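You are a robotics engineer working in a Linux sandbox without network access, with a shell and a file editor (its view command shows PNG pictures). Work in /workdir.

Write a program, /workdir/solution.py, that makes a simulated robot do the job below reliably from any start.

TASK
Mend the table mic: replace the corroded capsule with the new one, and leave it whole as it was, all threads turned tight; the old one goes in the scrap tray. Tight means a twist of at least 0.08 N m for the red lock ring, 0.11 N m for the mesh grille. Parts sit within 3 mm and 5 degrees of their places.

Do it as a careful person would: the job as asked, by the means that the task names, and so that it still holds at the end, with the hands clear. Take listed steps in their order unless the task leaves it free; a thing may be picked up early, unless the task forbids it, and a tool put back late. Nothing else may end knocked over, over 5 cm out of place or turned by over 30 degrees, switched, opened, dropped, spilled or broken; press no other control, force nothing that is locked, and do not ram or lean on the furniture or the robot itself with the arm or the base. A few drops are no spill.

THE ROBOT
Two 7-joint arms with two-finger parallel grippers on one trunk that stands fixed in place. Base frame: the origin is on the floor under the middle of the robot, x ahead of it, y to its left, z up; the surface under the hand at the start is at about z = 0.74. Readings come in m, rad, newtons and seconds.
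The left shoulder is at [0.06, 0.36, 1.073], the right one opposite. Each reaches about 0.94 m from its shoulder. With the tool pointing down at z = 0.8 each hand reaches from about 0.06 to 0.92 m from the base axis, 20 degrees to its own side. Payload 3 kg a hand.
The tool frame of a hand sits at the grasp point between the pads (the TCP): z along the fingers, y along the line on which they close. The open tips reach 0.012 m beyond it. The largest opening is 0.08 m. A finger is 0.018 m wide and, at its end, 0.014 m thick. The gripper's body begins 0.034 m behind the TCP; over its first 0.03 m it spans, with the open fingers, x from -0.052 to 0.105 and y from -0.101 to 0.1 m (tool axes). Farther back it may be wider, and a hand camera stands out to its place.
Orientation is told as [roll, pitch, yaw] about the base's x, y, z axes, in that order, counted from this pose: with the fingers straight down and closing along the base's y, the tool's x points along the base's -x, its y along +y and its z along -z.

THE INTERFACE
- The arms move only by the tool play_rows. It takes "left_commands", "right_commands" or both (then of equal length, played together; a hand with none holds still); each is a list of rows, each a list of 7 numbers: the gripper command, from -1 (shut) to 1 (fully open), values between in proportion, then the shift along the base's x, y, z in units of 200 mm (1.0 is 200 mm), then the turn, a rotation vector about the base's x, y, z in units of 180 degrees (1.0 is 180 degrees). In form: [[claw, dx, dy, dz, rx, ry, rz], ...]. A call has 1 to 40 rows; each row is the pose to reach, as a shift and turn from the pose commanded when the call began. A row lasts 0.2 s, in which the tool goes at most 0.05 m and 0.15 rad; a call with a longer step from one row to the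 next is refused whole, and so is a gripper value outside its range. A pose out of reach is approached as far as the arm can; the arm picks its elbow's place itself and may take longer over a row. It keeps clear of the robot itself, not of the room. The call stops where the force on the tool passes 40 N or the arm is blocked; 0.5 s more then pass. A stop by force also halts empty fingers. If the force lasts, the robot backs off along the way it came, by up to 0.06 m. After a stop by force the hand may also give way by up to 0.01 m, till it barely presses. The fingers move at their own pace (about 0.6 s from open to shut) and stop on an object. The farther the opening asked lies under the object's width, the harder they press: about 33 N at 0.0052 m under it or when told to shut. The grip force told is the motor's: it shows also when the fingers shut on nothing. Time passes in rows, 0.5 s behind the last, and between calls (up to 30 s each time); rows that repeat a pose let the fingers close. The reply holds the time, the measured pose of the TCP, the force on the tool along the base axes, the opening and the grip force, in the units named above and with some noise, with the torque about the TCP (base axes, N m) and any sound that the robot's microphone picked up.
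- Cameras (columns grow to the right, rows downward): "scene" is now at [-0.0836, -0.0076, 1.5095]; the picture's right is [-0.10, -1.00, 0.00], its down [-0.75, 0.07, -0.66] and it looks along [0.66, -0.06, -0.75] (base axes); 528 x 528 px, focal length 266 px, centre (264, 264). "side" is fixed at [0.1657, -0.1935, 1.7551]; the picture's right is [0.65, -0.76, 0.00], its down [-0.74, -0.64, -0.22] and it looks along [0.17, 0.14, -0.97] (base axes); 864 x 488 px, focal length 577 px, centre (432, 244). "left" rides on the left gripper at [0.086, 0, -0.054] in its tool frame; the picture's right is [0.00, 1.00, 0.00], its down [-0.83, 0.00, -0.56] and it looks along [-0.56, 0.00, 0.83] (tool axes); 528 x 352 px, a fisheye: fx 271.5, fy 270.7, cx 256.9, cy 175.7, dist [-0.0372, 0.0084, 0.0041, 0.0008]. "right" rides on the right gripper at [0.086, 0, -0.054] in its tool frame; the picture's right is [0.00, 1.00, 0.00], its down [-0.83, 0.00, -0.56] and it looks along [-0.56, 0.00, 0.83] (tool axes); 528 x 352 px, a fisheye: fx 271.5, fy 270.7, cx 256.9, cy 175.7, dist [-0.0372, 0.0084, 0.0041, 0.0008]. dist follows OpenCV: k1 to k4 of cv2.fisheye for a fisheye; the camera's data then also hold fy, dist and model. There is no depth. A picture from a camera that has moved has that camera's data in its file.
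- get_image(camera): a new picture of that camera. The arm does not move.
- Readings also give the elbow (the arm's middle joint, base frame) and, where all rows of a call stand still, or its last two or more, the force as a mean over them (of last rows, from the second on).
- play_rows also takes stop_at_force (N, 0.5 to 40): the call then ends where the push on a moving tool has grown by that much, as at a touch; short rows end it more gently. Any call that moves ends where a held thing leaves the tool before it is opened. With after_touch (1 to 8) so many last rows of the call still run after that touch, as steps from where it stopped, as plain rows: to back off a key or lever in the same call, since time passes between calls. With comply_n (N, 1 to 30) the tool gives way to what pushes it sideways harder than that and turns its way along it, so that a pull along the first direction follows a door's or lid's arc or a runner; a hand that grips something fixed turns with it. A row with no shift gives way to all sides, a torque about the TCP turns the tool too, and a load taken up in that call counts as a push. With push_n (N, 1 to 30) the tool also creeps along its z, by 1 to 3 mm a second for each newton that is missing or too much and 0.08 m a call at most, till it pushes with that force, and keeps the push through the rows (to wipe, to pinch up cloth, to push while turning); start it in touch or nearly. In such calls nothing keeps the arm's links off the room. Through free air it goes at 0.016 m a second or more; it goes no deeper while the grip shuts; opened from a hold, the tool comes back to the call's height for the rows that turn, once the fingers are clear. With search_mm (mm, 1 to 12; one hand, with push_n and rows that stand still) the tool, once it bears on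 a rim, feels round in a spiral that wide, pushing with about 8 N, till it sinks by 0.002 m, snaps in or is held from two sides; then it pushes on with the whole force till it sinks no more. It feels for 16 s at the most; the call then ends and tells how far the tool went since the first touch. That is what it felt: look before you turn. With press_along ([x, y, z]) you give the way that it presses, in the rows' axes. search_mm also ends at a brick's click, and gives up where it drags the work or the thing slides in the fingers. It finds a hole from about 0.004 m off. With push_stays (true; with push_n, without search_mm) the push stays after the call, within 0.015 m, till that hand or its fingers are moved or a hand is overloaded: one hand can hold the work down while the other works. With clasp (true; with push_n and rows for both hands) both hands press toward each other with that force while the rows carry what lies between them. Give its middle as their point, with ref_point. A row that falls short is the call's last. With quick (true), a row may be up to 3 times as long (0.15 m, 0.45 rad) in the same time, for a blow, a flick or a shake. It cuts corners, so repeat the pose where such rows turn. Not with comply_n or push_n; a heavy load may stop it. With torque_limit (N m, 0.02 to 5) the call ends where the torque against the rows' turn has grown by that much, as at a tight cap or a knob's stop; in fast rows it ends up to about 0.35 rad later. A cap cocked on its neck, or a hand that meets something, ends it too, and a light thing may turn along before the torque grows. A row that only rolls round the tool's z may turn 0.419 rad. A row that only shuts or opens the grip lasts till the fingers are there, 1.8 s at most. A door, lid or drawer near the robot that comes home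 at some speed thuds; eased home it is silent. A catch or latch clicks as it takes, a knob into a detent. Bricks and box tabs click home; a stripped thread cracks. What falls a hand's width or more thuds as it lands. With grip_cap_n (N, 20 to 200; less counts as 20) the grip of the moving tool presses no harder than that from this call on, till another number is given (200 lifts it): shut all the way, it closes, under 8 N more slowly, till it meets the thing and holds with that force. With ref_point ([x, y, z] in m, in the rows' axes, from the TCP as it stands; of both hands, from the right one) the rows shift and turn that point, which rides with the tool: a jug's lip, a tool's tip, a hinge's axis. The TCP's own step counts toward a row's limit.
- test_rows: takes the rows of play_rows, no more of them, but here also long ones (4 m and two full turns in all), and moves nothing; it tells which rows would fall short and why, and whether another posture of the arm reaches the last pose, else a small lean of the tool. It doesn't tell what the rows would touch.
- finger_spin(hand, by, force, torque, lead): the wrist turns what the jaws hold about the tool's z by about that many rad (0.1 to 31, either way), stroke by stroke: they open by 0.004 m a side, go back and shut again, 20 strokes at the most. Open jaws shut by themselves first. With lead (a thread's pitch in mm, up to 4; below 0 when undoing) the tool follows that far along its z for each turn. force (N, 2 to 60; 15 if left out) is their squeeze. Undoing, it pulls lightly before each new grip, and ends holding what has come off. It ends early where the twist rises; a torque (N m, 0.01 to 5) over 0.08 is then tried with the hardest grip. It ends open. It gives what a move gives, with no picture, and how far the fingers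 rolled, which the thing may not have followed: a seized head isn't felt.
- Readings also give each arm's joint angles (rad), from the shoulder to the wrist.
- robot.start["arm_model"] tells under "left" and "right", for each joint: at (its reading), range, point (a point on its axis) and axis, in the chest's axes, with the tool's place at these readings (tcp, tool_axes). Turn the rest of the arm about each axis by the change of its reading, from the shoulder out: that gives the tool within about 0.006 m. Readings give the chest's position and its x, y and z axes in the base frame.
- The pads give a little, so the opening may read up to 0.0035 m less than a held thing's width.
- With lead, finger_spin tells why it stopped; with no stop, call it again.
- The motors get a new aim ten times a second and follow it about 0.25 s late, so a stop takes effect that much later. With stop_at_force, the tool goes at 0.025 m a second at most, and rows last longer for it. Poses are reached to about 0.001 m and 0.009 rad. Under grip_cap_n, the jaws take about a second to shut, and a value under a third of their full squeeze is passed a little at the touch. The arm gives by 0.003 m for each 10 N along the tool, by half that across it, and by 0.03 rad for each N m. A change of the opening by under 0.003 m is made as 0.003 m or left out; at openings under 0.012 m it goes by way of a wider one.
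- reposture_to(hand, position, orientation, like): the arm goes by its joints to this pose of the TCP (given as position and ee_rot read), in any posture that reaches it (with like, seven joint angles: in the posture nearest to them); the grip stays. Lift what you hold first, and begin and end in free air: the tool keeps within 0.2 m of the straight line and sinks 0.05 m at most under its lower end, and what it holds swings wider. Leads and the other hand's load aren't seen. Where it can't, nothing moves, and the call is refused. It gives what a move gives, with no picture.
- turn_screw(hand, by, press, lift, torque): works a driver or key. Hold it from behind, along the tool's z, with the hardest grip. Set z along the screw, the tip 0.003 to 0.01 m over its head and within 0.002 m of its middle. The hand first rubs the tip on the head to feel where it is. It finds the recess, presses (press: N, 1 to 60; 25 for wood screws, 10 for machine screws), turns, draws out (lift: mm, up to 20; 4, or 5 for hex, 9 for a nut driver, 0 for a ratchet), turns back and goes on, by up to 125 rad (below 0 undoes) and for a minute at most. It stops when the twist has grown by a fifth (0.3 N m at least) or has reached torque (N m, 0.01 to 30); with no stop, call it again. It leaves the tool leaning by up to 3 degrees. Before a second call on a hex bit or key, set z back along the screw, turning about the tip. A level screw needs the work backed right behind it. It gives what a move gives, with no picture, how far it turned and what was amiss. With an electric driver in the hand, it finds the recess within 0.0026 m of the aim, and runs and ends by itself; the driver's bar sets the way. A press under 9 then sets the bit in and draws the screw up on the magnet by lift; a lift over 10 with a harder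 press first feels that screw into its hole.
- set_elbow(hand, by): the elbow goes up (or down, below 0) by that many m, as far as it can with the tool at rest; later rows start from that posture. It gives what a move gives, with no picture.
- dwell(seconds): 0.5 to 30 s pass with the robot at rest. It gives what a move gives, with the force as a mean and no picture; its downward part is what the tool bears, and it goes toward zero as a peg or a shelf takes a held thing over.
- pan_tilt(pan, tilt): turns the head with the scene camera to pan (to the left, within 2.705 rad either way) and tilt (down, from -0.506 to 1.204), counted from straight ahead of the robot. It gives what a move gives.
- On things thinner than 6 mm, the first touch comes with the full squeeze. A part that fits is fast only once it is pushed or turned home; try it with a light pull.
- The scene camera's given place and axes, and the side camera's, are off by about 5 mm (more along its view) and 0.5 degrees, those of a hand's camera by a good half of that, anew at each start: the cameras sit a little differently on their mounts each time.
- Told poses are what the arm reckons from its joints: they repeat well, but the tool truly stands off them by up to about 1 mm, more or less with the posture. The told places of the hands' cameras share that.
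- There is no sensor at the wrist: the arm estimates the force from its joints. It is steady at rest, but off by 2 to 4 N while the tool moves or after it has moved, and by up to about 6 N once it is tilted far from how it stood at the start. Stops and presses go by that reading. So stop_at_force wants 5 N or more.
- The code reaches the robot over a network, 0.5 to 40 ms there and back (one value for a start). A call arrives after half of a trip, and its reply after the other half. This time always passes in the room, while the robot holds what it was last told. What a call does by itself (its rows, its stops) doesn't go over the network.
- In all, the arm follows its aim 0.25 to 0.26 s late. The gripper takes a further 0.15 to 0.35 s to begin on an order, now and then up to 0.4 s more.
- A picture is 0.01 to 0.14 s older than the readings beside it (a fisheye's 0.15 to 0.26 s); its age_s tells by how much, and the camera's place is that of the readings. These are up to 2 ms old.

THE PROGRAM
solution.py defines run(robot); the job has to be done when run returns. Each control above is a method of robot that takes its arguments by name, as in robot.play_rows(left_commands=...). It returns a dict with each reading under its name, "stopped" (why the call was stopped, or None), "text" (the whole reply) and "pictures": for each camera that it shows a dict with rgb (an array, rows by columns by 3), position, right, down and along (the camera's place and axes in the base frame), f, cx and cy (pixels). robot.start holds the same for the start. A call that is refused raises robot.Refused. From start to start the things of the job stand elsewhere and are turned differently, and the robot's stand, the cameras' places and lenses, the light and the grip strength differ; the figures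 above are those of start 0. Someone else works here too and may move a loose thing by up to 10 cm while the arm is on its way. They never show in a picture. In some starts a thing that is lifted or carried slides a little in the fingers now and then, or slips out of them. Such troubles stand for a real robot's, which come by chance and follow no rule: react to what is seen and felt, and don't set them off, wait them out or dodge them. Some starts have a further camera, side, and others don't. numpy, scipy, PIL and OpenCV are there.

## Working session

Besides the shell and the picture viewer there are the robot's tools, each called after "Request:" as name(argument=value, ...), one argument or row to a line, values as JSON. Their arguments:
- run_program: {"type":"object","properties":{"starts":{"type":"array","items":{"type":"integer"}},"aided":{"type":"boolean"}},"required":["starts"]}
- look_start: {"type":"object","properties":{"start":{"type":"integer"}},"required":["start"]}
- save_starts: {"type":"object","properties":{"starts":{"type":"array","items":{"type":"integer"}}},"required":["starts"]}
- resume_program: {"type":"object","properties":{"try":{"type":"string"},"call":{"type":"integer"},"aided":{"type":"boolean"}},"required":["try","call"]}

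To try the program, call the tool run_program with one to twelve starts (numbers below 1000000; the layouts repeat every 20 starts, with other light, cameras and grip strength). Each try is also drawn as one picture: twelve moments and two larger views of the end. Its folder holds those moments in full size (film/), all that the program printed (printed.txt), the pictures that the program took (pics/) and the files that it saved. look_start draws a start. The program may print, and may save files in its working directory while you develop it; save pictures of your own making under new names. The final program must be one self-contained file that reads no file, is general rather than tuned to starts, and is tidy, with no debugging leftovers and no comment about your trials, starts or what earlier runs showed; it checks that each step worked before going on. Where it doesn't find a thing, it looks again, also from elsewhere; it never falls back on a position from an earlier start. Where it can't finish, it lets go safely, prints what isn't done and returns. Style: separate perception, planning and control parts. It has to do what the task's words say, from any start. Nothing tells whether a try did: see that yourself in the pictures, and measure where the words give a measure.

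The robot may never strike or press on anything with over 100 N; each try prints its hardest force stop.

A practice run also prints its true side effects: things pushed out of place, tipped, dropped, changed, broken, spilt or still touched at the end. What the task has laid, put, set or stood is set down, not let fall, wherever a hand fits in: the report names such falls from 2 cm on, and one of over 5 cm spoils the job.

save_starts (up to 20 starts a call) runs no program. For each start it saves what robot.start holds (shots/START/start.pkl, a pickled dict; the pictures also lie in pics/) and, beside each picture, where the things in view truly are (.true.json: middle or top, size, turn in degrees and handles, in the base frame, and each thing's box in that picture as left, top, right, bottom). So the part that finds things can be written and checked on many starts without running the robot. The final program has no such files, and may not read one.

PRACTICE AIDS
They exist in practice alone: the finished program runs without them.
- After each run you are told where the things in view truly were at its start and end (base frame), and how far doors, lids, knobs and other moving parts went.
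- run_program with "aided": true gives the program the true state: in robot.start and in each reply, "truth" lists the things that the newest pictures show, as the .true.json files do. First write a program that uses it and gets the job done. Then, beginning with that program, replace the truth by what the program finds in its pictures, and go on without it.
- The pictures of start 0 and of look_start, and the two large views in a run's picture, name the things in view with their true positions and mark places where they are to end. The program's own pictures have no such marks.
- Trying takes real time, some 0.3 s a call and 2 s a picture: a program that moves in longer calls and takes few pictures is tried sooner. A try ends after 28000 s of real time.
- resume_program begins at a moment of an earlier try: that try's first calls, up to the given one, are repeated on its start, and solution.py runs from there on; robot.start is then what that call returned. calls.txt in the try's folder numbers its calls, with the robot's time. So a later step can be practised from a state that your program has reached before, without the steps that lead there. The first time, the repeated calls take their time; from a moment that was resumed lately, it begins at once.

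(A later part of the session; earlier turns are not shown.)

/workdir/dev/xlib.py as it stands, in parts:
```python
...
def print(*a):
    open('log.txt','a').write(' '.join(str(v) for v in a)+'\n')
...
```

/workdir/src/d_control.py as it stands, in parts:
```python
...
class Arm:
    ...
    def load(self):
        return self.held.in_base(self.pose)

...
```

```bash
cd /workdir; grep -n "^#17[4-9]\|^#18[0-9]\|^#19[0-9]\|^#20[0-9]\|^#21[0-1]" runs/031_start180/log.txt | cut -c1-330; ls runs/031_start180 | head -80; cat src/z_dev.py
```

```text
229:#174 300.4 r 8 [0.343, -0.2331, 0.8918] [-34.3, 44.0, 0.2] F [2.4, -1.2, -4.7] Tz 0.06 w 0.0215 g 41.4   
230:#175 test_rows right hand would fall short: row 6, 7, 8, 9, 10 (row 6: the arm would meet the other arm; short by 0.019 m and 0.14 rad; another posture of the arm reaches the last pose) cpu 1.0
231:#176 test_rows right hand would fall short: row 6, 7, 8, 9, 10, 11 (row 6: the arm would meet the other arm; short by 0.019 m and 0.14 rad; another posture of the arm reaches the last p 
232:#177 test_rows right hand would fall short: row 10, 11, 12, 13 (row 10: the arm would meet the other arm; short by 0.0 m and 0.192 rad; another posture of the arm reaches the last pose) 
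233:#178 test_rows right hand would fall short: row 10, 11, 12, 13, 14 (row 10: the arm would meet the other arm; short by 0.0 m and 0.192 rad; another posture of the arm reaches the last p 
234:#179 test_rows right hand would fall short: row 9 (row 9: the arm would meet the other arm; short by 0.014 m and 0.0 rad; another posture of the arm reaches the last pose) 
235:#180 test_rows right hand would fall short: row 9 (row 9: the arm would meet the other arm; short by 0.014 m and 0.0 rad; another posture of the arm reaches the last pose) 
236:#181 test_rows right hand would fall short: row 11, 13 (row 11: the arm would meet the other arm; short by 0.005 m and 0.017 rad; another posture of the arm reaches the last pose) 
237:#182 test_rows right hand would fall short: row 11, 13 (row 11: the arm would meet the other arm; short by 0.005 m and 0.017 rad; another posture of the arm reaches the last pose) 
238:#184 307.8 r 27 [0.3304, 0.1144, 0.8923] [149.9, 43.9, 0.2] F [-3.36, -0.14, 0.29] Tz 0.16 w 0.0215 g 40.6   
239:#185 pic x031 right 
245:#186 test_rows right hand would fall short: row 2, 3, 4, 5, 6 (row 2: the arm would meet the other arm; short by 0.045 m and 0.436 rad; another posture of the arm reaches the last pose) cpu 3.2
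246:#187 test_rows right hand would fall short: row 2, 3, 4, 5, 6 (row 2: the arm would meet the other arm; short by 0.045 m and 0.436 rad; another posture of the arm reaches the last pose) 
247:#188 test_rows right hand would fall short: row 6, 7, 8, 9 (row 6: the arm would meet the other arm; short by 0.0 m and 0.157 rad; another posture of the arm reaches the last pose) 
248:#189 test_rows right hand would fall short: row 6, 7, 8, 9 (row 6: the arm would meet the other arm; short by 0.0 m and 0.157 rad; another posture of the arm reaches the last pose) 
249:#190 test_rows right hand would fall short: row 2, 3, 4, 5 (row 2: the arm would meet the other arm; short by 0.022 m and 0.419 rad; another posture of the arm reaches the last pose) 
250:#191 test_rows right hand would fall short: row 2, 3, 4, 5 (row 2: the arm would meet the other arm; short by 0.022 m and 0.419 rad; another posture of the arm reaches the last pose) 
251:#192 test_rows right hand would fall short: row 7, 9 (row 7: the arm would meet the other arm; short by 0.004 m and 0.035 rad; another posture of the arm reaches the last pose) 
252:#193 test_rows right hand would fall short: row 7, 9 (row 7: the arm would meet the other arm; short by 0.004 m and 0.035 rad; another posture of the arm reaches the last pose) 
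253:#195 312.5 r 3 [0.3304, 0.1144, 0.8922] [149.9, 43.9, 0.2] F [-3.54, -0.33, 0.45] Tz 0.18 w 0.0215 g 41.2   
254:#196 314.2 r 6 [0.3308, 0.1139, 0.7835] [150.0, 43.9, -0.3] F [-3.7, -1.0, 0.2] Tz 0.25 w 0.0215 g 41.0   
255:#197 317.1 r 22 [0.3305, 0.1152, 0.766] [149.9, 43.9, -0.3] F [-2.4, -3.2, -0.2] Tz 0.35 w 0.0215 g 41.2 {'stop_at_force': 7.0} ["stopped in row 12 (right hand): the force on the tool changed by as much as was asked; the commanded pose now lies on the row's line, as far along as "] 
256:#198 318.3 r 17 [0.3304, 0.1151, 0.766] [149.9, 43.8, -0.3] F [-3.2, -2.6, 0.2] Tz 0.32 w 0.0215 g 41.2 {'stop_at_force': 7.0} ["stopped in row 4 (right hand): the force on the tool changed by as much as was asked; the commanded pose now lies on the row's line, as far along as t"] 
257:#199 319.4 r 1 [0.3304, 0.1152, 0.766] [149.9, 43.8, -0.3] F [-3.21, -2.53, 0.21] Tz 0.33 w 0.0363 g 0.1   
258:#200 321.1 r 6 [0.2973, 0.1335, 0.8056] [149.9, 43.8, -0.3] F [-2.87, -2.04, -0.58] Tz 0.27 w 0.0363 g 0.1   
259:#201 pic x032 right 
263:#202 322.7 r 1 [0.2974, 0.1336, 0.8055] [150.4, 44.0, 0.4] F [-2.86, -1.88, -0.1] Tz 0.24 w 0.0514 g 0.0   
264:#203 test_rows right hand would fall short: row 1 (row 1: the arm would meet the other arm; short by 0.034 m and 0.0 rad; no clear posture reaches the last pose from here; it does with  
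265:#204 test_rows right hand would fall short: row 1, 2 (row 1: the arm would meet the other arm; short by 0.054 m and 0.0 rad; another posture of the arm reaches the last pose) 
266:#205 test_rows right hand would fall short: row 1, 2 (row 1: the arm would meet the other arm; short by 0.054 m and 0.0 rad; another posture of the arm reaches the last pose) 
267:#206 test_rows right hand would fall short: row 1, 2, 3 (row 1: the arm would meet the other arm; short by 0.054 m and 0.0 rad; another posture of the arm reaches the last pose) 
268:#207 test_rows right hand would fall short: row 1, 2, 3 (row 1: the arm would meet the other arm; short by 0.054 m and 0.0 rad; another posture of the arm reaches the last pose) 
269:#208 test_rows right hand would fall short: row 1, 2 (row 1: the arm would meet the other arm; short by 0.112 m and 0.0 rad; another posture of the arm reaches the last pose) 
270:#209 test_rows right hand would fall short: row 1 (row 1: the arm would meet the other arm; short by 0.205 m and 0.0 rad; another posture of the arm reaches the last pose) 
271:#210 test_rows right hand would fall short: row 1 (row 1: the arm would meet the other arm; short by 0.154 m and 0.0 rad; no clear posture reaches the last pose from here; it does with  
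273:#211 323.9 r 1 [0.2974, 0.1336, 0.8055] [150.4, 44.0, 0.4] F [-2.88, -1.85, 0.0] Tz 0.25 w 0.0662 g 0.1   
calls.txt
film
film.png
log.txt
pics
printed.txt
solution.py
state0000.pkl
state0020.pkl
state0040.pkl
state0045.pkl
state0080.pkl
state0102.pkl
state0137.pkl
state0162.pkl
x001_right.pkl
x002_right.pkl
x003_right.pkl
x004_right.pkl
x005_right.pkl
x006_right.pkl
x007_left.pkl
x008_left.pkl
x009_left.pkl
x010_left.pkl
x011_left.pkl
x012_left.pkl
x013_right.pkl
x014_left.pkl
x015_left.pkl
x016_left.pkl
x017_left.pkl
x018_left.pkl
x019_left.pkl
x020_left.pkl
x021_left.pkl
x022_left.pkl
x023_left.pkl
x024_left.pkl
x025_left.pkl
x026_left.pkl
x027_left.pkl
x028_left.pkl
x029_left.pkl
x030_right.pkl
x031_right.pkl
x032_right.pkl


# ---- dev wrapper
import pickle, time, builtins, traceback
np.set_printoptions(suppress=True, precision=3, linewidth=250)
def log(*a):
    with open('log.txt', 'a') as f: f.write(' '.join(f'{v:.3f}' if isinstance(v, float) else str(v) for v in a) + '\n')
NOTE = log
SPY = [None]
def DRAW(scene): pass
def CHECK(mic, part):
    spy = SPY[0]
    t, m = spy.thing({'old capsule': 'corroded', 'new capsule': 'new'}.get(part.name, part.name)), spy.thing('table mic')
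    true = ((np.array(t['centre']) - [*m['centre'][:2], 0.749]) * 1000, t['tilt']) if t and m else ''
    return f"   CHECK part-mic est {(part.middle - mic) * 1000} tilt {np.degrees(angle_between(part.axis, UP)):.1f} true {true}"
class Spy:
    def __init__(s, r):
        s._r = r; s.start = r.start; s.Refused = r.Refused; s.n = 0; s.k = 0; s.last = r.start; s.truth = r.start.get('truth'); s.t0 = time.process_time(); s.seen = {}
    def __getattr__(s, name):
        f = getattr(s._r, name)
        def call(**kw):
            cpu = time.process_time() - s.t0; cpu = f'cpu {cpu:.1f}' if cpu > 1 else ''
            r = f(**kw); s.n += 1
            if r.get('truth'): s.truth = r['truth']
            opts = {k: v for k, v in kw.items() if not k.endswith('_commands')}
            if 'left_position' in r:
                s.last = r
                h = 'left' if 'left_commands' in kw else 'right' if 'right_commands' in kw else kw.get('hand', 'left')
                extra = [l[:150] for l in r['text'].split('\n') if not l.startswith(('t:', 'left_', 'right_', 'chest', 'head ')) and 'allow a turn' not in l and 'so far' not in l]
                log(f"#{s.n}", str(r['t']), h[0], len(kw.get(h + '_commands', [])), r[h + '_position'], np.round(np.degrees(r[h + '_ee_rot'][::-1]), 1).tolist(), 'F', r.get(h + '_mean force', r[h + '_contact_force']), 'Tz', str(r[h + '_wrist_torque'][2]), 'w', str(r[h + '_width']), 'g', str(r[h + '_gripper_force']), opts or '', extra or '', cpu)
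            elif name == 'get_image':
                s.k += 1; cam = kw['camera']; job = SPY[1]
                state = None
                if job.bench:
                    b = job.bench
                    state = dict(board=(b.board.centre.copy(), b.board.heading, b.board.half), tray=b.tray and (b.tray.centre, b.tray.heading, b.tray.half), mic=b.mic, mounted=list(b.mounted),
                                 loose={k: (v.base, v.axis) for k, v in b.loose.items()},
                                 arms={a.side: dict(cam=a.camera_error, pos=a.position_error, yaw=a.aim.yaw, held=a.held and (a.held.name, a.held.base, a.held.axis)) for a in job.arms})
                pickle.dump(dict(pic=r['pictures'][cam], truth=r.get('truth'), state=state, reply={k: v for k, v in s.last.items() if k != 'pictures'}), open(f'x{s.k:03d}_{cam}.pkl', 'wb'))
                log(f'#{s.n} pic x{s.k:03d}', cam, cpu)
                for t in r.get('truth') or []:
                    if 'tilt' in t and any(k in t['name'] for k in ('capsule', 'grille', 'foam', 'ring', 'table mic', 'tray')):
                        now = (t['centre'], t['tilt'], t['yaw'] if 'mic' in t['name'] else 0)
                        old = s.seen.get(t['name'])
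                        if old is None or np.abs(np.subtract(old[0], now[0])).max() > 0.0015 or abs(old[1] - now[1]) > 2 or abs(old[2] - now[2]) > 1:
                            s.seen[t['name']] = now; log('      T', t['name'], t['centre'], 'yaw', str(t['yaw']), 'tilt', t['tilt'])
            elif 'short' in r['text'] or name != 'test_rows' or cpu:
                log(f'#{s.n}', name, r['text'][:170], cpu)
            s.t0 = time.process_time()
            return r
        return call
    def thing(s, name):
        for t in s.truth or []:
            if name in t['name'] and 'centre' in t: return t
RESUME = None
def plain(o):
    if isinstance(o, (Bench, Slab, Pose)): return ('obj', type(o).__name__, {k: plain(v) for k, v in o.__dict__.items()})
    if isinstance(o, Body): return ('body', o.name, o.base, o.axis)
    if isinstance(o, dict): return {k: plain(v) for k, v in o.items()}
    return o
def rich(o):
    if isinstance(o, tuple) and o and isinstance(o[0], str) and o[0] == 'obj':
        c = globals()[o[1]]; x = c.__new__(c); x.__dict__.update({k: rich(v) for k, v in o[2].items()}); return x
    if isinstance(o, tuple) and o and isinstance(o[0], str) and o[0] == 'body': return Body(*o[1:])
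    if isinstance(o, dict): return {k: rich(v) for k, v in o.items()}
    return o
class DevJob(Job):
    MOST_SETBACKS = 8
    def next_step(s):
        if s.bench:
            st = dict(job={k: plain(v) for k, v in s.__dict__.items() if k not in ('robot', 'left', 'right', 'arms', 'planner', 'calibrated')}, cal=[a.side for a in s.calibrated],
                      arms=[{k: plain(v) for k, v in a.__dict__.items() if k not in ('robot', 'reply', 'sounds')} for a in s.arms], n=s.robot.n, k=s.robot.k)
            pickle.dump(st, open(f'state{s.robot.n:04d}.pkl', 'wb'))
        return super().next_step()
def run(robot):
    spy = Spy(robot)
    if RESUME:
        st = pickle.load(open(RESUME, 'rb')); job = DevJob.__new__(DevJob); job.__dict__.update(rich(st['job'])); job.robot = spy; job.arms = []
        for d in st['arms']:
            a = Arm.__new__(Arm); a.__dict__.update(rich(d)); a.robot = spy; a.sounds = job.sounds
            a.reply = robot.start if 'left_position' in robot.start else spy.dwell(seconds=0.5); job.arms.append(a)
        job.left, job.right = job.arms; job.calibrated = [a for a in job.arms if a.side in st['cal']]; job.planner = Planner(job.bench, job.arms); spy.n, spy.k = st['n'], st['k']
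    else:
        job = DevJob(spy)
    SPY[:] = [spy, job]
    if "PATCH" in globals(): PATCH(job)
    try:
        job.run()
    except Exception:
        log(traceback.format_exc()); raise
```

```bash
cd /workdir; sed -n 325,340p src/e_job.py; cat src/a_base.py; ls runs/031_start180/film; tail -5 runs/031_start180/calls.txt
```

```text
                    return
        raise Setback(f"the {name} is not to be found")

    def check(self):
        """Looks once more at the tray and the mic, and takes the hands away."""
        self.begin(self.planner.looks([self.left], self.bench.tray.centre, 0.25, 0, 10 * DEG))
        self.bench.tray = find_tray(self.look(self.left), self.bench) or self.bench.tray
        rise = self.height_on_mic("grille")
        if rise is None or rise > 1.5 * MM:
            self.tight.discard("grille")
            raise Setback("the grille does not look home")
        self.clear_hands()
        self.checked = True

    # ---- Steps that carry things

"""Mend the table mic: swap its corroded capsule for the new one and close it up again."""
import contextlib
import itertools
import re
from collections import namedtuple

import cv2
import numpy as np
from scipy.spatial.transform import Rotation

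# ======================================================================================
# Geometry
# ======================================================================================

MM = 0.001
DEG = np.pi / 180
TURN = 2 * np.pi
UP = np.array([0.0, 0.0, 1.0])
FINGERS_DOWN = np.diag([-1.0, 1.0, -1.0])


class Setback(Exception):
    """A step did not work out; it may be tried again."""


class NoWay(Setback):
    """None of the plans for a step is within reach."""


class Lost(Setback):
    """A part is not where it was last known to be."""

    def __init__(self, body, message):
        super().__init__(message)
        self.body = body


def unit(v):
    return v / np.maximum(np.linalg.norm(v, axis=-1, keepdims=True), 1e-12)


def rotation(vector):
    return Rotation.from_rotvec(vector).as_matrix()


def level(heading):
    return np.array([np.cos(heading), np.sin(heading), 0.0])


def heading_of(v):
    return np.arctan2(v[1], v[0])


def angle_between(a, b):
    return np.arctan2(np.linalg.norm(np.cross(a, b)), a @ b)


def swing(a, b):
    """The shortest rotation that takes direction a to direction b."""
    return rotation(unit(np.cross(a, b)) * angle_between(a, b))


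def apart(p, q):
    """Distance in the horizontal plane."""
    return np.linalg.norm((np.asarray(p) - q)[..., :2], axis=-1)


def cheapest(rated):
    """The items of (cost, item) pairs, from the cheapest on."""
    return [item for _, item in sorted(rated, key=lambda pair: pair[0])]


class Pose:
    """A hand's pose: the TCP, an unwrapped yaw, and a lean in the yawed frame.

    The hand camera faces the way of the yaw; a positive pitch lifts the camera's side.
    """

    def __init__(self, position, yaw, pitch=0.0, roll=0.0):
        self.position = np.array(position, float)
        self.angles = np.array([yaw, pitch, roll], float)
        self.yaw = yaw
        self.axes = rotation(UP * yaw) @ rotation([roll, pitch, 0.0]) @ FINGERS_DOWN

    @staticmethod
    def of(position, axes, near_yaw):
        turned = axes @ FINGERS_DOWN
        _, _, z, w = Rotation.from_matrix(turned).as_quat()
        yaw = 2 * np.arctan2(z, w)
        yaw += TURN * np.round((near_yaw - yaw) / TURN)
        roll, pitch, _ = Rotation.from_matrix(rotation(-UP * yaw) @ turned).as_rotvec()
        return Pose(position, yaw, pitch, roll)

    def shifted(self, by):
        return Pose(self.position + by, *self.angles)

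    def at_height(self, z):
        return self.shifted(UP * (z - self.position[2]))

    def yawed(self, yaw):
        return Pose(self.position, yaw, *self.angles[1:])

    def toward(self, other, share):
        return Pose(self.position + share * (other.position - self.position),
                    *(self.angles + share * (other.angles - self.angles)))

    def is_near(self, other, distance, angle):
        return (np.linalg.norm(other.position - self.position) < distance
                and np.abs(other.angles - self.angles).max() < angle)

    def to_base(self, points):
        return self.position + points @ self.axes.T

    def to_tool(self, points):
        return (points - self.position) @ self.axes


def between(poses, step, turn):
    """Poses that lead from the first through the others, no farther apart than a step and a turn."""
    path = []
    for start, end in zip(poses, poses[1:]):
        count = int(np.ceil(max(np.linalg.norm(end.position - start.position) / step,
                                np.linalg.norm(end.angles - start.angles) / turn, 1e-6)))
        path += [start.toward(end, (i + 1) / count) for i in range(count)]
    return path


def carrying(held, base, yaw):
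    """The pose in which a part, given in the tool frame, stands upright with its bottom at base."""
    roll, pitch, _ = Rotation.from_matrix(swing(FINGERS_DOWN @ held.axis, UP)).as_rotvec()
    return Pose(base - Pose(base, yaw, pitch, roll).axes @ held.base, yaw, pitch, roll)


00_0s.png
01_19s.png
02_40s.png
03_71s.png
04_92s.png
05_111s.png
06_135s.png
07_159s.png
08_187s.png
09_236s.png
10_280s.png
11_325s.png
280 325.4 s test_rows
281 325.4 s test_rows
282 325.4 s test_rows
283 325.5 s test_rows
284 325.5 s test_rows
```

View /workdir/runs/031_start180/film/11_325s.png

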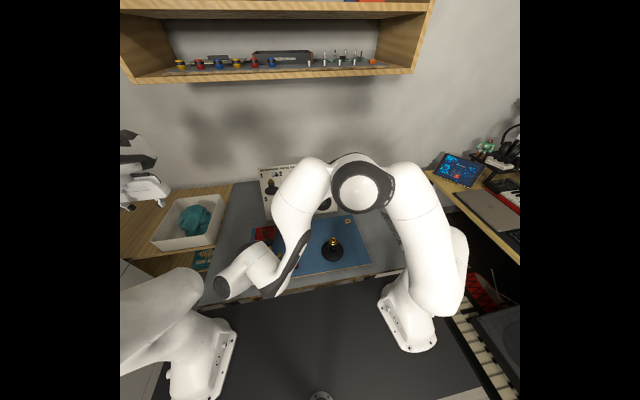

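```bash
cd /workdir; python3 - <<'E'
import pickle,numpy as np
for k in (30,31,32):
    d=pickle.load(open(f'runs/031_start180/x0{k}_right.pkl','rb'))
    r=d['reply']
    print({a:r[a] for a in ('right_position','right_joint angles','right_elbow','left_elbow','left_joint angles','left_position')})
E
cat dev/pl.py; grep -c "meet the other arm" runs/031_start*/log.txt runs/02[4-6]*/log.txt | grep -v ":0"
```

```text
{'right_position': [0.3762, -0.2524, 0.8052], 'right_joint angles': [-0.068, 0.311, 0.182, 2.508, 0.473, 1.016, 0.291], 'right_elbow': [0.234, -0.3571, 1.349], 'left_elbow': [0.01, 0.284, 1.387], 'left_joint angles': [-0.726, -0.52, 0.293, 2.506, 0.161, 1.145, -0.541], 'left_position': [0.4209, 0.5123, 1.0933]}
{'right_position': [0.3304, 0.1144, 0.8923], 'right_joint angles': [0.618, 0.485, 0.693, 2.066, -1.117, 1.285, -0.646], 'right_elbow': [0.1963, -0.199, 1.323], 'left_elbow': [0.01, 0.284, 1.387], 'left_joint angles': [-0.724, -0.52, 0.291, 2.506, 0.161, 1.145, -0.541], 'left_position': [0.421, 0.512, 1.0934]}
{'right_position': [0.2973, 0.1335, 0.8056], 'right_joint angles': [0.752, 0.698, 0.614, 1.986, -1.215, 1.281, -0.49], 'right_elbow': [0.2138, -0.151, 1.2721], 'left_elbow': [0.01, 0.2839, 1.3868], 'left_joint angles': [-0.724, -0.52, 0.291, 2.506, 0.161, 1.145, -0.541], 'left_position': [0.4209, 0.512, 1.0934]}
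"""offline job from a state file"""
import sys; sys.path.insert(0,'/workdir/dev')
from dl import *
def rich(o):
    if isinstance(o, tuple) and o and isinstance(o[0], str) and o[0] == 'obj':
        c = globals()[o[1]]; x = c.__new__(c); x.__dict__.update({k: rich(v) for k, v in o[2].items()}); return x
    if isinstance(o, tuple) and o and isinstance(o[0], str) and o[0] == 'body': return Body(*o[1:])
    if isinstance(o, dict): return {k: rich(v) for k, v in o.items()}
    return o
def planner(run,i=-1):
    f=sorted(glob.glob(f'/workdir/runs/{run}/state*.pkl'))[i]; st=pickle.load(open(f,'rb')); B=rich(st['job']['bench']); arms=[]
    for d in st['arms']:
        a=Arm.__new__(Arm); a.__dict__.update(rich(d)); arms.append(a)
    return Planner(B,arms),B,arms
runs/031_start180/log.txt:96
runs/025_start178/log.txt:44
runs/026_start162/log.txt:4
```

```bash
cd /workdir; cat dev/l3.sh; cat dev/ed.py; grep -n "!!!!!\|=====" runs/031_start186/log.txt
```

```text
#!/bin/bash
# l3.sh run k before after keep : compact lines round the k-th setback, with finder notes of one part only
n=$(grep -n '!!!!!' /workdir/runs/$1/log.txt | sed -n "$2p" | cut -d: -f1)
sed -n "$((n-$3)),$((n+$4))p" /workdir/runs/$1/log.txt | awk -v k="$5" '/^(nest|mic|foam|grille|ring|old capsule|new capsule) [\[0-9]/ { if (index($0,k)!=1 || $0==last) next; last=$0 } /test_rows every/ {next} {print}' | sed "s/; the commanded pose.*//; s/{'stop_at_force': 7.0}/SF/; s/F \[[^]]*\] Tz [^ ]*//; s/(left hand)://; s/(right hand)://; s/the force on the tool changed by as much as was asked/force/; s/\.0,/,/g; s/\.0\]/]/g; s/cpu .*//" | cut -c1-${6:-140}
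def sub(path, old, new):
    path='/workdir/src/'+path; s=open(path).read()
    assert s.count(old)==1, (path, s.count(old), old)
    open(path,'w').write(s.replace(old,new))
def block(path, start, end, new):
    path='/workdir/src/'+path; s=open(path).read()
    assert s.count(start)==1, (s.count(start), start)
    i=s.index(start); j=s.index(end,i+1) if end else len(s)
    open(path,'w').write(s[:i]+new+s[j:])
1:===== find_bench []
2:===== calibrate ['right']
29:===== calibrate ['left']
51:===== search ['new capsule']
59:===== take_off ['grille']
96:!!!!! the grille slipped out of the fingers
101:===== search ['grille']
135:===== take_off ['foam']
172:===== search ['foam']
180:===== take_off ['ring']
225:===== take_off ['old capsule']
258:===== put_on ['new capsule']
286:!!!!! the new capsule had to be moved for a better grip
291:===== put_on ['new capsule']
333:===== press_capsule []
349:===== put_on ['ring']
388:===== tighten ['ring']
445:===== put_on ['foam']
490:===== put_on ['grille']
504:!!!!! the grille slipped out of the fingers
509:===== search ['grille']
536:===== put_on ['grille']
547:!!!!! the fingers did not close on the grille
550:===== search ['grille']
556:===== put_on ['grille']
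567:!!!!! the fingers did not close on the grille
570:===== search ['grille']
576:===== put_on ['grille']
587:!!!!! the fingers did not close on the grille
590:===== search ['grille']
596:===== put_on ['grille']
641:===== tighten ['grille']
685:===== check []
```

```bash
cd /workdir; sed -n 490,615p runs/031_start186/log.txt | grep -v "^\(nest\|mic\|foam\|ring\|old capsule\|new capsule\) " | sed "s/; the commanded pose.*//; s/{'stop_at_force': 7.0}/SF/; s/F \[[^]]*\] Tz [^ ]*//" | cut -c1-170; grep -n "PARTS\b" -A12 src/b_shapes.py | sed -n 1,60p
```

```text
===== put_on ['grille']
#353 577.9 l 10 [0.6074, -0.0293, 0.8505] [0.2, 0.0, 0.1]  w 0.0478 g 0.0   
#354 579.2 l 1 [0.6074, -0.0292, 0.8504] [0.2, 0.0, 0.1]  w 0.0598 g 0.1   
#355 pic x058 left 
grille [(2.0, [0.0, 0.0, 1.0]), (2.0, [0.0, 0.0, 1.0]), (2.0, [0.0, 0.0, 1.0])]
grille [(2.0, [0.0, 0.0, 1.0]), (2.0, [0.0, 0.0, 1.0]), (2.0, [0.0, 0.0, 1.0])]
#356 test_rows every row is in reach cpu 2.4
#357 582.7 l 3 [0.6081, -0.0306, 0.8502] [0.2, 0.0, 0.1]  w 0.0598 g 0.0   
#358 585.4 l 11 [0.6081, -0.03, 0.7953] [0.2, 0.0, 0.1]  w 0.0598 g 0.0 SF  
#359 587.0 l 1 [0.6083, -0.0296, 0.7956] [0.1, 0.1, -0.3]  w 0.0429 g 30.6   
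#360 589.5 l 10 [0.6086, -0.0297, 0.9572] [0.1, 0.1, -0.3]  w 0.0429 g 31.1   
#362 590.7 l 9 [0.5533, -0.1301, 0.9566] [0.0, 0.1, 0.1]  w 0.0 g 21.1  ['heard: thud', 'stopped in row 4 (left hand): the held thing left the tool
!!!!! the grille slipped out of the fingers
#363 591.8 l 1 [0.553, -0.1302, 0.9564] [0.0, 0.1, 0.0]  w 0.015 g 0.1   
#365 593.1 l 4 [0.5532, -0.13, 1.0122] [0.0, 0.1, 0.0]  w 0.015 g 0.1   
#367 597.9 l 21 [0.4177, 0.5102, 1.0907] [0.0, 0.1, 0.0]  w 0.015 g 0.0   
#368 599.4 l 1 [0.4177, 0.5102, 1.0907] [0.0, 0.1, 0.0]  w 0.0798 g 0.1   
===== search ['grille']
#370 604.5 l 23 [0.4803, -0.1923, 0.9423] [0.2, -19.9, -0.1]  w 0.0798 g 0.0   
#371 pic x059 left 
      T mesh grille [0.49, -0.057, 0.771] yaw 133.0 tilt 90
fallen on mic grille 0.960 [ 0.867 -6.62  44.972] 23.781
#372 test_rows every row is in reach cpu 1.1
#373 610.2 l 20 [0.5421, -0.1609, 0.9427] [-126.1, -20.3, -0.2]  w 0.0798 g 0.0   
#374 pic x060 left 
fallen on mic grille 0.530 [ 4.097 -2.985 34.277] 21.701
#375 test_rows every row is in reach cpu 1.1
#376 614.2 l 12 [0.501, -0.1585, 0.9431] [-63.1, -20.1, -0.2]  w 0.0798 g 0.0   
#377 pic x061 left 
fallen on mic grille 0.657 [-5.199 -1.903 29.116] 22.583
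#378 test_rows every row is in reach cpu 1.0
#379 618.6 l 14 [0.5435, -0.13, 0.9586] [-0.3, 20.0, 0.0]  w 0.0798 g 0.1   
#380 pic x062 left 
grille [(2.9, [-0.7, -0.7, 0.0]), (3.0, [-0.7, -0.7, 0.0]), (2.9, [-0.7, -0.7, 0.0])]
#382 621.3 l 7 [0.5011, -0.0563, 0.9229] [0.2, 20.1, 0.1]  w 0.0798 g 0.0   
#383 pic x063 left 
grille [(2.4, [-0.7, -0.7, 0.0]), (2.3, [-0.7, -0.7, 0.0]), (2.4, [-0.7, -0.7, 0.0]), (2.5, [-0.7, -0.7, 0.0])]
grille [(2.3, [-0.7, -0.7, 0.0]), (2.4, [-0.7, -0.7, 0.0]), (2.5, [-0.7, -0.7, 0.0])]
===== put_on ['grille']
#384 test_rows every row is in reach cpu 1.9
#385 626.3 l 13 [0.4879, -0.0565, 0.8238] [-46.6, -0.1, 0.3]  w 0.0798 g 0.1   
#386 pic x064 left 
grille [(2.3, [-0.7, -0.7, 0.0]), (2.3, [-0.7, -0.7, -0.0]), (2.3, [-0.7, -0.7, -0.0])]
grille [(2.3, [-0.7, -0.7, 0.0]), (2.3, [-0.7, -0.7, -0.0]), (2.3, [-0.7, -0.7, -0.0])]
#387 test_rows every row is in reach cpu 2.1
#388 629.6 l 3 [0.4887, -0.0568, 0.825] [-46.6, -0.1, 0.3]  w 0.0798 g 0.1   
#389 632.5 l 12 [0.4892, -0.0565, 0.769] [-46.5, 0.3, 0.0]  w 0.0798 g 0.1 SF  
#390 634.3 l 1 [0.4889, -0.0569, 0.7694] [-46.6, 0.0, -0.3]  w 0.0554 g 30.4   
#391 635.4 l 1 [0.4889, -0.0569, 0.7694] [-46.6, 0.0, -0.3]  w 0.08 g 0.1   
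!!!!! the fingers did not close on the grille
#393 636.8 l 4 [0.489, -0.0567, 0.8242] [-46.5, 0.1, -0.3]  w 0.08 g 0.1   
#395 641.9 l 23 [0.4182, 0.5097, 1.0906] [-0.2, -0.2, 0.2]  w 0.08 g 0.1   
===== search ['grille']
#397 646.2 l 19 [0.5024, -0.0567, 0.9232] [0.0, 20.2, -0.2]  w 0.08 g 0.1   
#398 pic x065 left 
      T mesh grille [0.498, -0.053, 0.77] yaw 134.0 tilt 90
grille [(2.6, [-0.7, -0.7, 0.0]), (2.5, [-0.7, -0.7, 0.0]), (2.5, [-0.7, -0.7, 0.0])]
grille [(2.5, [-0.7, -0.7, 0.0]), (2.5, [-0.7, -0.7, 0.0])]
===== put_on ['grille']
#399 test_rows every row is in reach cpu 2.1
#400 651.5 l 13 [0.4875, -0.0443, 0.8236] [-45.0, -12.0, -0.1]  w 0.08 g 0.1   
#401 pic x066 left 
grille [(2.1, [-0.7, -0.7, 0.0]), (2.1, [-0.7, -0.7, 0.0]), (2.1, [-0.7, -0.7, 0.0])]
grille [(2.1, [-0.7, -0.7, 0.0]), (2.1, [-0.7, -0.7, 0.0]), (2.1, [-0.7, -0.7, 0.0])]
#402 test_rows every row is in reach cpu 2.8
#403 655.4 l 3 [0.4882, -0.0446, 0.8237] [-45.9, -12.0, -0.1]  w 0.08 g 0.1   
#404 658.4 l 12 [0.496, -0.053, 0.7691] [-45.9, -12.0, -0.1]  w 0.08 g 0.0 SF  
#405 660.0 l 1 [0.4965, -0.0526, 0.7695] [-46.0, -12.1, 0.0]  w 0.053 g 30.5   
#406 661.3 l 1 [0.4964, -0.0526, 0.7695] [-46.0, -12.1, 0.0]  w 0.08 g 0.1   
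!!!!! the fingers did not close on the grille
#408 662.6 l 4 [0.4889, -0.0438, 0.8224] [-45.9, -12.1, 0.0]  w 0.08 g 0.1   
#410 667.8 l 23 [0.4182, 0.5099, 1.0914] [-0.2, 0.1, 0.1]  w 0.08 g 0.1   
===== search ['grille']
#412 672.1 l 19 [0.5098, -0.053, 0.9231] [0.2, 19.8, 0.2]  w 0.08 g 0.1   
#413 pic x067 left 
      T mesh grille [0.507, -0.037, 0.771] yaw 137.0 tilt 90
grille [(2.5, [-0.7, -0.7, 0.0]), (2.4, [-0.7, -0.7, 0.0])]
grille [(2.5, [-0.7, -0.7, 0.0]), (2.4, [-0.7, -0.7, 0.0])]
===== put_on ['grille']
#414 test_rows every row is in reach cpu 2.0
#415 677.1 l 12 [0.5053, -0.0372, 0.8248] [-42.5, -0.1, -0.2]  w 0.08 g 0.0   
#416 pic x068 left 
grille [(2.1, [-0.7, -0.7, 0.0]), (2.1, [-0.7, -0.7, 0.0]), (2.1, [-0.7, -0.7, 0.0])]
grille [(2.1, [-0.7, -0.7, 0.0]), (2.1, [-0.7, -0.7, 0.0]), (2.1, [-0.7, -0.7, 0.0])]
#417 test_rows every row is in reach cpu 2.8
#418 681.0 l 3 [0.5054, -0.037, 0.8249] [-42.8, 0.1, 0.1]  w 0.08 g 0.1   
#419 683.9 l 12 [0.5061, -0.0371, 0.7696] [-42.8, 0.1, 0.1]  w 0.08 g 0.1 SF  
#420 685.5 l 1 [0.5061, -0.0371, 0.7697] [-42.8, 0.1, 0.1]  w 0.0526 g 30.0   
#421 686.6 l 1 [0.506, -0.0371, 0.7697] [-42.8, 0.1, 0.1]  w 0.0797 g 0.1   
!!!!! the fingers did not close on the grille
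#423 688.0 l 4 [0.5062, -0.0369, 0.8247] [-42.8, 0.1, 0.1]  w 0.0797 g 0.1   
#425 693.2 l 23 [0.4181, 0.5097, 1.0915] [-0.2, 0.0, 0.1]  w 0.0797 g 0.1   
===== search ['grille']
#427 697.6 l 19 [0.5197, -0.0365, 0.9226] [-0.2, 20.0, -0.2]  w 0.0797 g 0.0   
#428 pic x069 left 
      T mesh grille [0.515, -0.028, 0.771] yaw 138.0 tilt 90
grille [(2.5, [-0.7, -0.7, 0.0]), (2.5, [-0.7, -0.7, 0.0]), (2.5, [-0.7, -0.7, 0.0])]
grille [(2.5, [-0.7, -0.7, 0.0]), (2.5, [-0.7, -0.7, 0.0])]
===== put_on ['grille']
#429 test_rows every row is in reach cpu 2.0
#430 704.7 l 23 [0.4933, -0.0497, 0.8225] [-131.9, 16.2, 0.0]  w 0.0797 g 0.1   
#431 705.8 l 1 [0.4934, -0.0497, 0.8226] [-131.9, 16.2, 0.0]  w 0.0538 g 0.1   
#432 pic x070 left 
grille [(2.0, [-0.7, -0.7, 0.0]), (2.1, [-0.7, -0.7, 0.0]), (2.0, [-0.7, -0.7, 0.0])]
grille [(2.0, [-0.7, -0.7, 0.0]), (2.1, [-0.7, -0.7, 0.0]), (2.0, [-0.7, -0.7, 0.0])]
#433 test_rows every row is in reach cpu 1.9
#434 708.8 l 3 [0.4953, -0.049, 0.8227] [-131.9, 16.2, 0.0]  w 0.0538 g 0.0   
#435 711.5 l 11 [0.5047, -0.0385, 0.77] [-131.9, 16.2, 0.0]  w 0.0538 g 0.0 SF  
#436 713.1 l 1 [0.5048, -0.0386, 0.7699] [-131.9, 15.9, 0.2]  w 0.0422 g 31.0   
#437 715.6 l 10 [0.5046, -0.0373, 0.9321] [-131.8, 15.9, 0.1]  w 0.0422 g 31.5   
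#439 720.2 l 20 [0.5191, -0.1931, 0.9478] [-135.0, -72.9, -0.1]  w 0.0422 g 31.2   
#440 pic x071 left 
      T mesh grille [0.52, -0.193, 0.934] yaw 150.0 tilt 1
#442 726.5 l 28 [0.5438, -0.0712, 1.0555] [0.0, 19.8, 0.0]  w 0.0422 g 30.7   
#443 pic x072 left 
      T mesh grille [0.531, -0.071, 1.057] yaw -91.0 tilt 94
67:PARTS = {
68-    "grille": Part("grey", 84.7 * MM, 3 * MM, 94 * MM, 36 * MM, 43 * MM, 0, None),
69-    "foam": Part("gold", 109.3 * MM, 0, 129 * MM, 8 * MM, 32.5 * MM, 0, 2.5 * MM),
70-    "ring": Part("red", 96 * MM, 3 * MM, 119 * MM, 2 * MM, 31.5 * MM, 0, None),
71-    "old capsule": Part("olive", 94.1 * MM, 1.3 * MM, 103.4 * MM, 14.5 * MM, 16.4 * MM, -7.6 * DEG, None),
72-    "new capsule": Part("gold", 94.1 * MM, 1.3 * MM, 103.4 * MM, 14.5 * MM, 16.4 * MM, -7.6 * DEG, None),
73-}
74-CLEAR_MATCH = {"grille": 0.17, "foam": 0.4, "ring": 0.28, "old capsule": 0.2, "new capsule": 0.16, "nest": 0.3}
75-THREADED, THREAD_TURNS, THREAD_PITCH = ("grille", "ring"), 3, 1 * MM
76-ASSEMBLY = ["new capsule", "ring", "foam", "grille"]
77-
78-
79-def sticks(name, rise):
--
81:    return rise > PARTS[name].play + 2.5 * MM
82-
83-
84-class Body:
85-    """A thing in its place: the middle of its bottom and the direction of its axis."""
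86-
87-    def __init__(self, name, base, axis=UP):
88-        self.name, self.shape = name, SHAPES[name]
89-        self.base, self.axis = np.array(base, float), unit(np.array(axis, float))
90-
91-    @property
92-    def middle(self):
93-        return self.point(self.shape.height / 2)
--
316:        return Body(name, self.mic + UP * (PARTS[name].seat + raised))
317-
318-    def stack(self, mic=None):
319-        """The mic and what shows of the parts on it."""
320-        mic = self.mic if mic is None else mic
321-        names = ["grille"] if "grille" in self.mounted else self.mounted
322:        return [Body("mic", mic)] + [Body(name, mic + UP * PARTS[name].seat) for name in names]
323-
324-    def top(self):
325-        """The height of the mic with what is on it."""
326-        return max(body.point(body.shape.height)[2] for body in self.stack(self.board.centre))
327-
328-    def hover_place(self):
329-        """Where the bottom of a part waits over the mic."""
330-        return np.r_[self.mic[:2], self.top() + 12 * MM]
331-
332-    def tray_cloud(self):
333-        points = self.tray.grid(3 * MM, 0) if self.tray else np.zeros((0, 3))
334-        if self.tray:
```

```bash
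cd /workdir; sed -n 1,66p src/b_shapes.py; cat dev/cov.py
```

```text
# ======================================================================================
# The things and the hand
# ======================================================================================

class Shape:
    """A solid of revolution.

    Its section runs from the axis out along the bottom, up, and back to the axis. Each
    corner is (radius, height, whether it shows as an edge, colour from there on), in mm.
    """

    CELL = 0.1 * MM

    def __init__(self, *corners):
        self.section = np.array([c[:2] for c in corners]) * MM
        self.creases = [c[2] for c in corners]
        self.colours = [c[3] for c in corners]
        self.radius, self.height = self.section.max(0)
        run = np.diff(self.section, axis=0)
        self.lengths = np.linalg.norm(run, axis=1)
        self.normals = unit(run[:, ::-1] * [1, -1])
        cells = np.round(self.section / self.CELL).astype(np.int32) + [0, 1]
        filled = cv2.fillPoly(np.zeros(cells.max(0)[::-1] + 2, np.uint8), [cells], 1)
        self.filled = cv2.erode(filled, np.ones((5, 5))) > 0
        circles = [a + (b - a) * share for a, b, length in zip(self.section, self.section[1:], self.lengths)
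                   for share in np.arange(0, 1, 9 * MM / length)]
        self.cloud = np.array([r * level(angle) + UP * h for r, h in circles
                               for angle in np.arange(0, TURN, TURN / max(8, min(24, int(r / MM))))])

    def holds(self, radius, height):
        row = np.clip(np.round(height / self.CELL).astype(int) + 1, 0, self.filled.shape[0] - 1)
        return self.filled[row, np.minimum(np.round(radius / self.CELL).astype(int), self.filled.shape[1] - 1)]


def capsule_shape(colour):
    return Shape((0, 0, 0, "dark"), (6.1, 0, 1, "dark"), (6.1, 9.3, 0, colour), (11.3, 9.3, 1, colour),
                 (11.3, 12.5, 1, colour), (8.3, 12.5, 0, colour), (8.3, 35, 1, None), (0, 35, 0, None))


SHAPES = {
    "mic": Shape((0, 0, 0, None), (55, 0, 1, "dark"), (55, 7.5, 0, "dark"), (19.2, 13, 0, None), (21.9, 35, 0, None),
                 (21.9, 71.7, 1, "gold"), (21.9, 76.1, 1, None), (21.9, 84.8, 1, None), (18.5, 84.8, 0, "gold"),
                 (18.5, 93.7, 1, "gold"), (11.5, 93.7, 0, "gold"), (11.5, 103.5, 1, "gold"), (7.5, 103.5, 1, None),
                 (7.5, 93, 0, None), (0, 93, 0, None)),
    "grille": Shape((0, 56, 0, None), (19, 56, 0, None), (19, 0, 0, None), (22, 0, 1, None), (22, 13, 0, None),
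                    (21.5, 13.1, 0, "grey"), (21.5, 56.3, 0, "grey"), (22.2, 57.5, 0, "grey"), (22.2, 58.4, 0, "grey"),
                    (19, 62.6, 0, "grey"), (14, 65.8, 0, "grey"), (7, 67.9, 0, "grey"), (0, 68.5, 0, None)),
    "foam": Shape((0, 21, 0, None), (9, 21, 0, None), (9, 0, 1, "gold"), (16.5, 0, 1, "gold"),
                  (16.5, 25.6, 0, "gold"), (13.1, 30.2, 0, "gold"), (0, 30.2, 0, None)),
    "ring": Shape((8.7, 10, 0, None), (12, 10, 0, None), (12, 0, 1, "red"), (16.3, 0, 1, "red"),
                  (16.3, 13.3, 1, "red"), (8.7, 13.3, 1, None), (8.7, 10, 0, None)),
    "new capsule": capsule_shape("gold"),
    "old capsule": capsule_shape("olive"),
    "nest": Shape((7, 0, 0, None), (16.5, 0, 1, "wood"), (16.5, 10, 1, "wood"), (7, 10, 1, None), (7, 0, 0, None)),
}

Part = namedtuple("Part", [
    "colour",  # what it is looked for by
    "seat",  # the height of its bottom over the mic's foot when it is home
    "play",  # how much higher it rests before it is screwed or pressed home
    "entry",  # the height of its bottom at which the close fit begins
    "free",  # the fingers stay above this height of it
    "width",  # where it is held
    "slope",  # of its axis when it lies on its side
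    "squash",  # for a soft part, how far it is squeezed; the fingers shut all the way on the others
])
"""share of random resting places at which a part can be picked up"""
import sys; sys.path.insert(0,'/workdir/dev')
from pl import *
def one(seed):
    rng=np.random.default_rng(seed)
    run=['021_start142','021_start144','021_start145','021_start147','021_start150','021_start153'][seed%6]
    P,B,arms=planner(run,3)
    for a in arms: a.aim=a.home
    name=['grille','foam','ring','new capsule'][seed//6%4]
    B.loose={k:b for k,b in B.loose.items() if k=='nest'}
    B.mounted={'grille':ASSEMBLY[:3],'foam':ASSEMBLY[:2],'ring':ASSEMBLY[:1],'new capsule':[]}[name]
    while True:
        p=B.mic+np.r_[rng.uniform(-0.09,0.2),rng.uniform(-0.2,0.3),0]
        axes=resting_axes(name); ax=axes[rng.integers(len(axes))] if rng.random()<0.6 else axes[rng.integers(2)]
        b=Body(name,p,ax); b=b.moved(UP*(B.ground(b.middle)-b.lowest))
        if apart(b.middle,B.mic)>0.055+b.shape.radius*0.5 and B.tray.margin(b.middle)<-0.035 and all(apart(b.middle,o.middle)>0.05 for o in B.loose.values()): break
    return name,bool(next(P.grasps_to_carry(arms,b),None)),bool(next(P.grasps_to_mount(arms,b),None)),b.middle-B.mic,b.axis
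if __name__=='__main__':
    from multiprocessing import Pool
    with Pool(2) as p: R=p.map(one,range(int(sys.argv[1])),4)
    for n in ['grille','foam','ring','new capsule']:
        r=[x for x in R if x[0]==n]; print(n,len(r),'carry',sum(x[1] for x in r),'mount',sum(x[2] for x in r))
    for x in R:
        if not x[1] and not x[2]: print(x[0],x[3].round(3),x[4].round(1))
```

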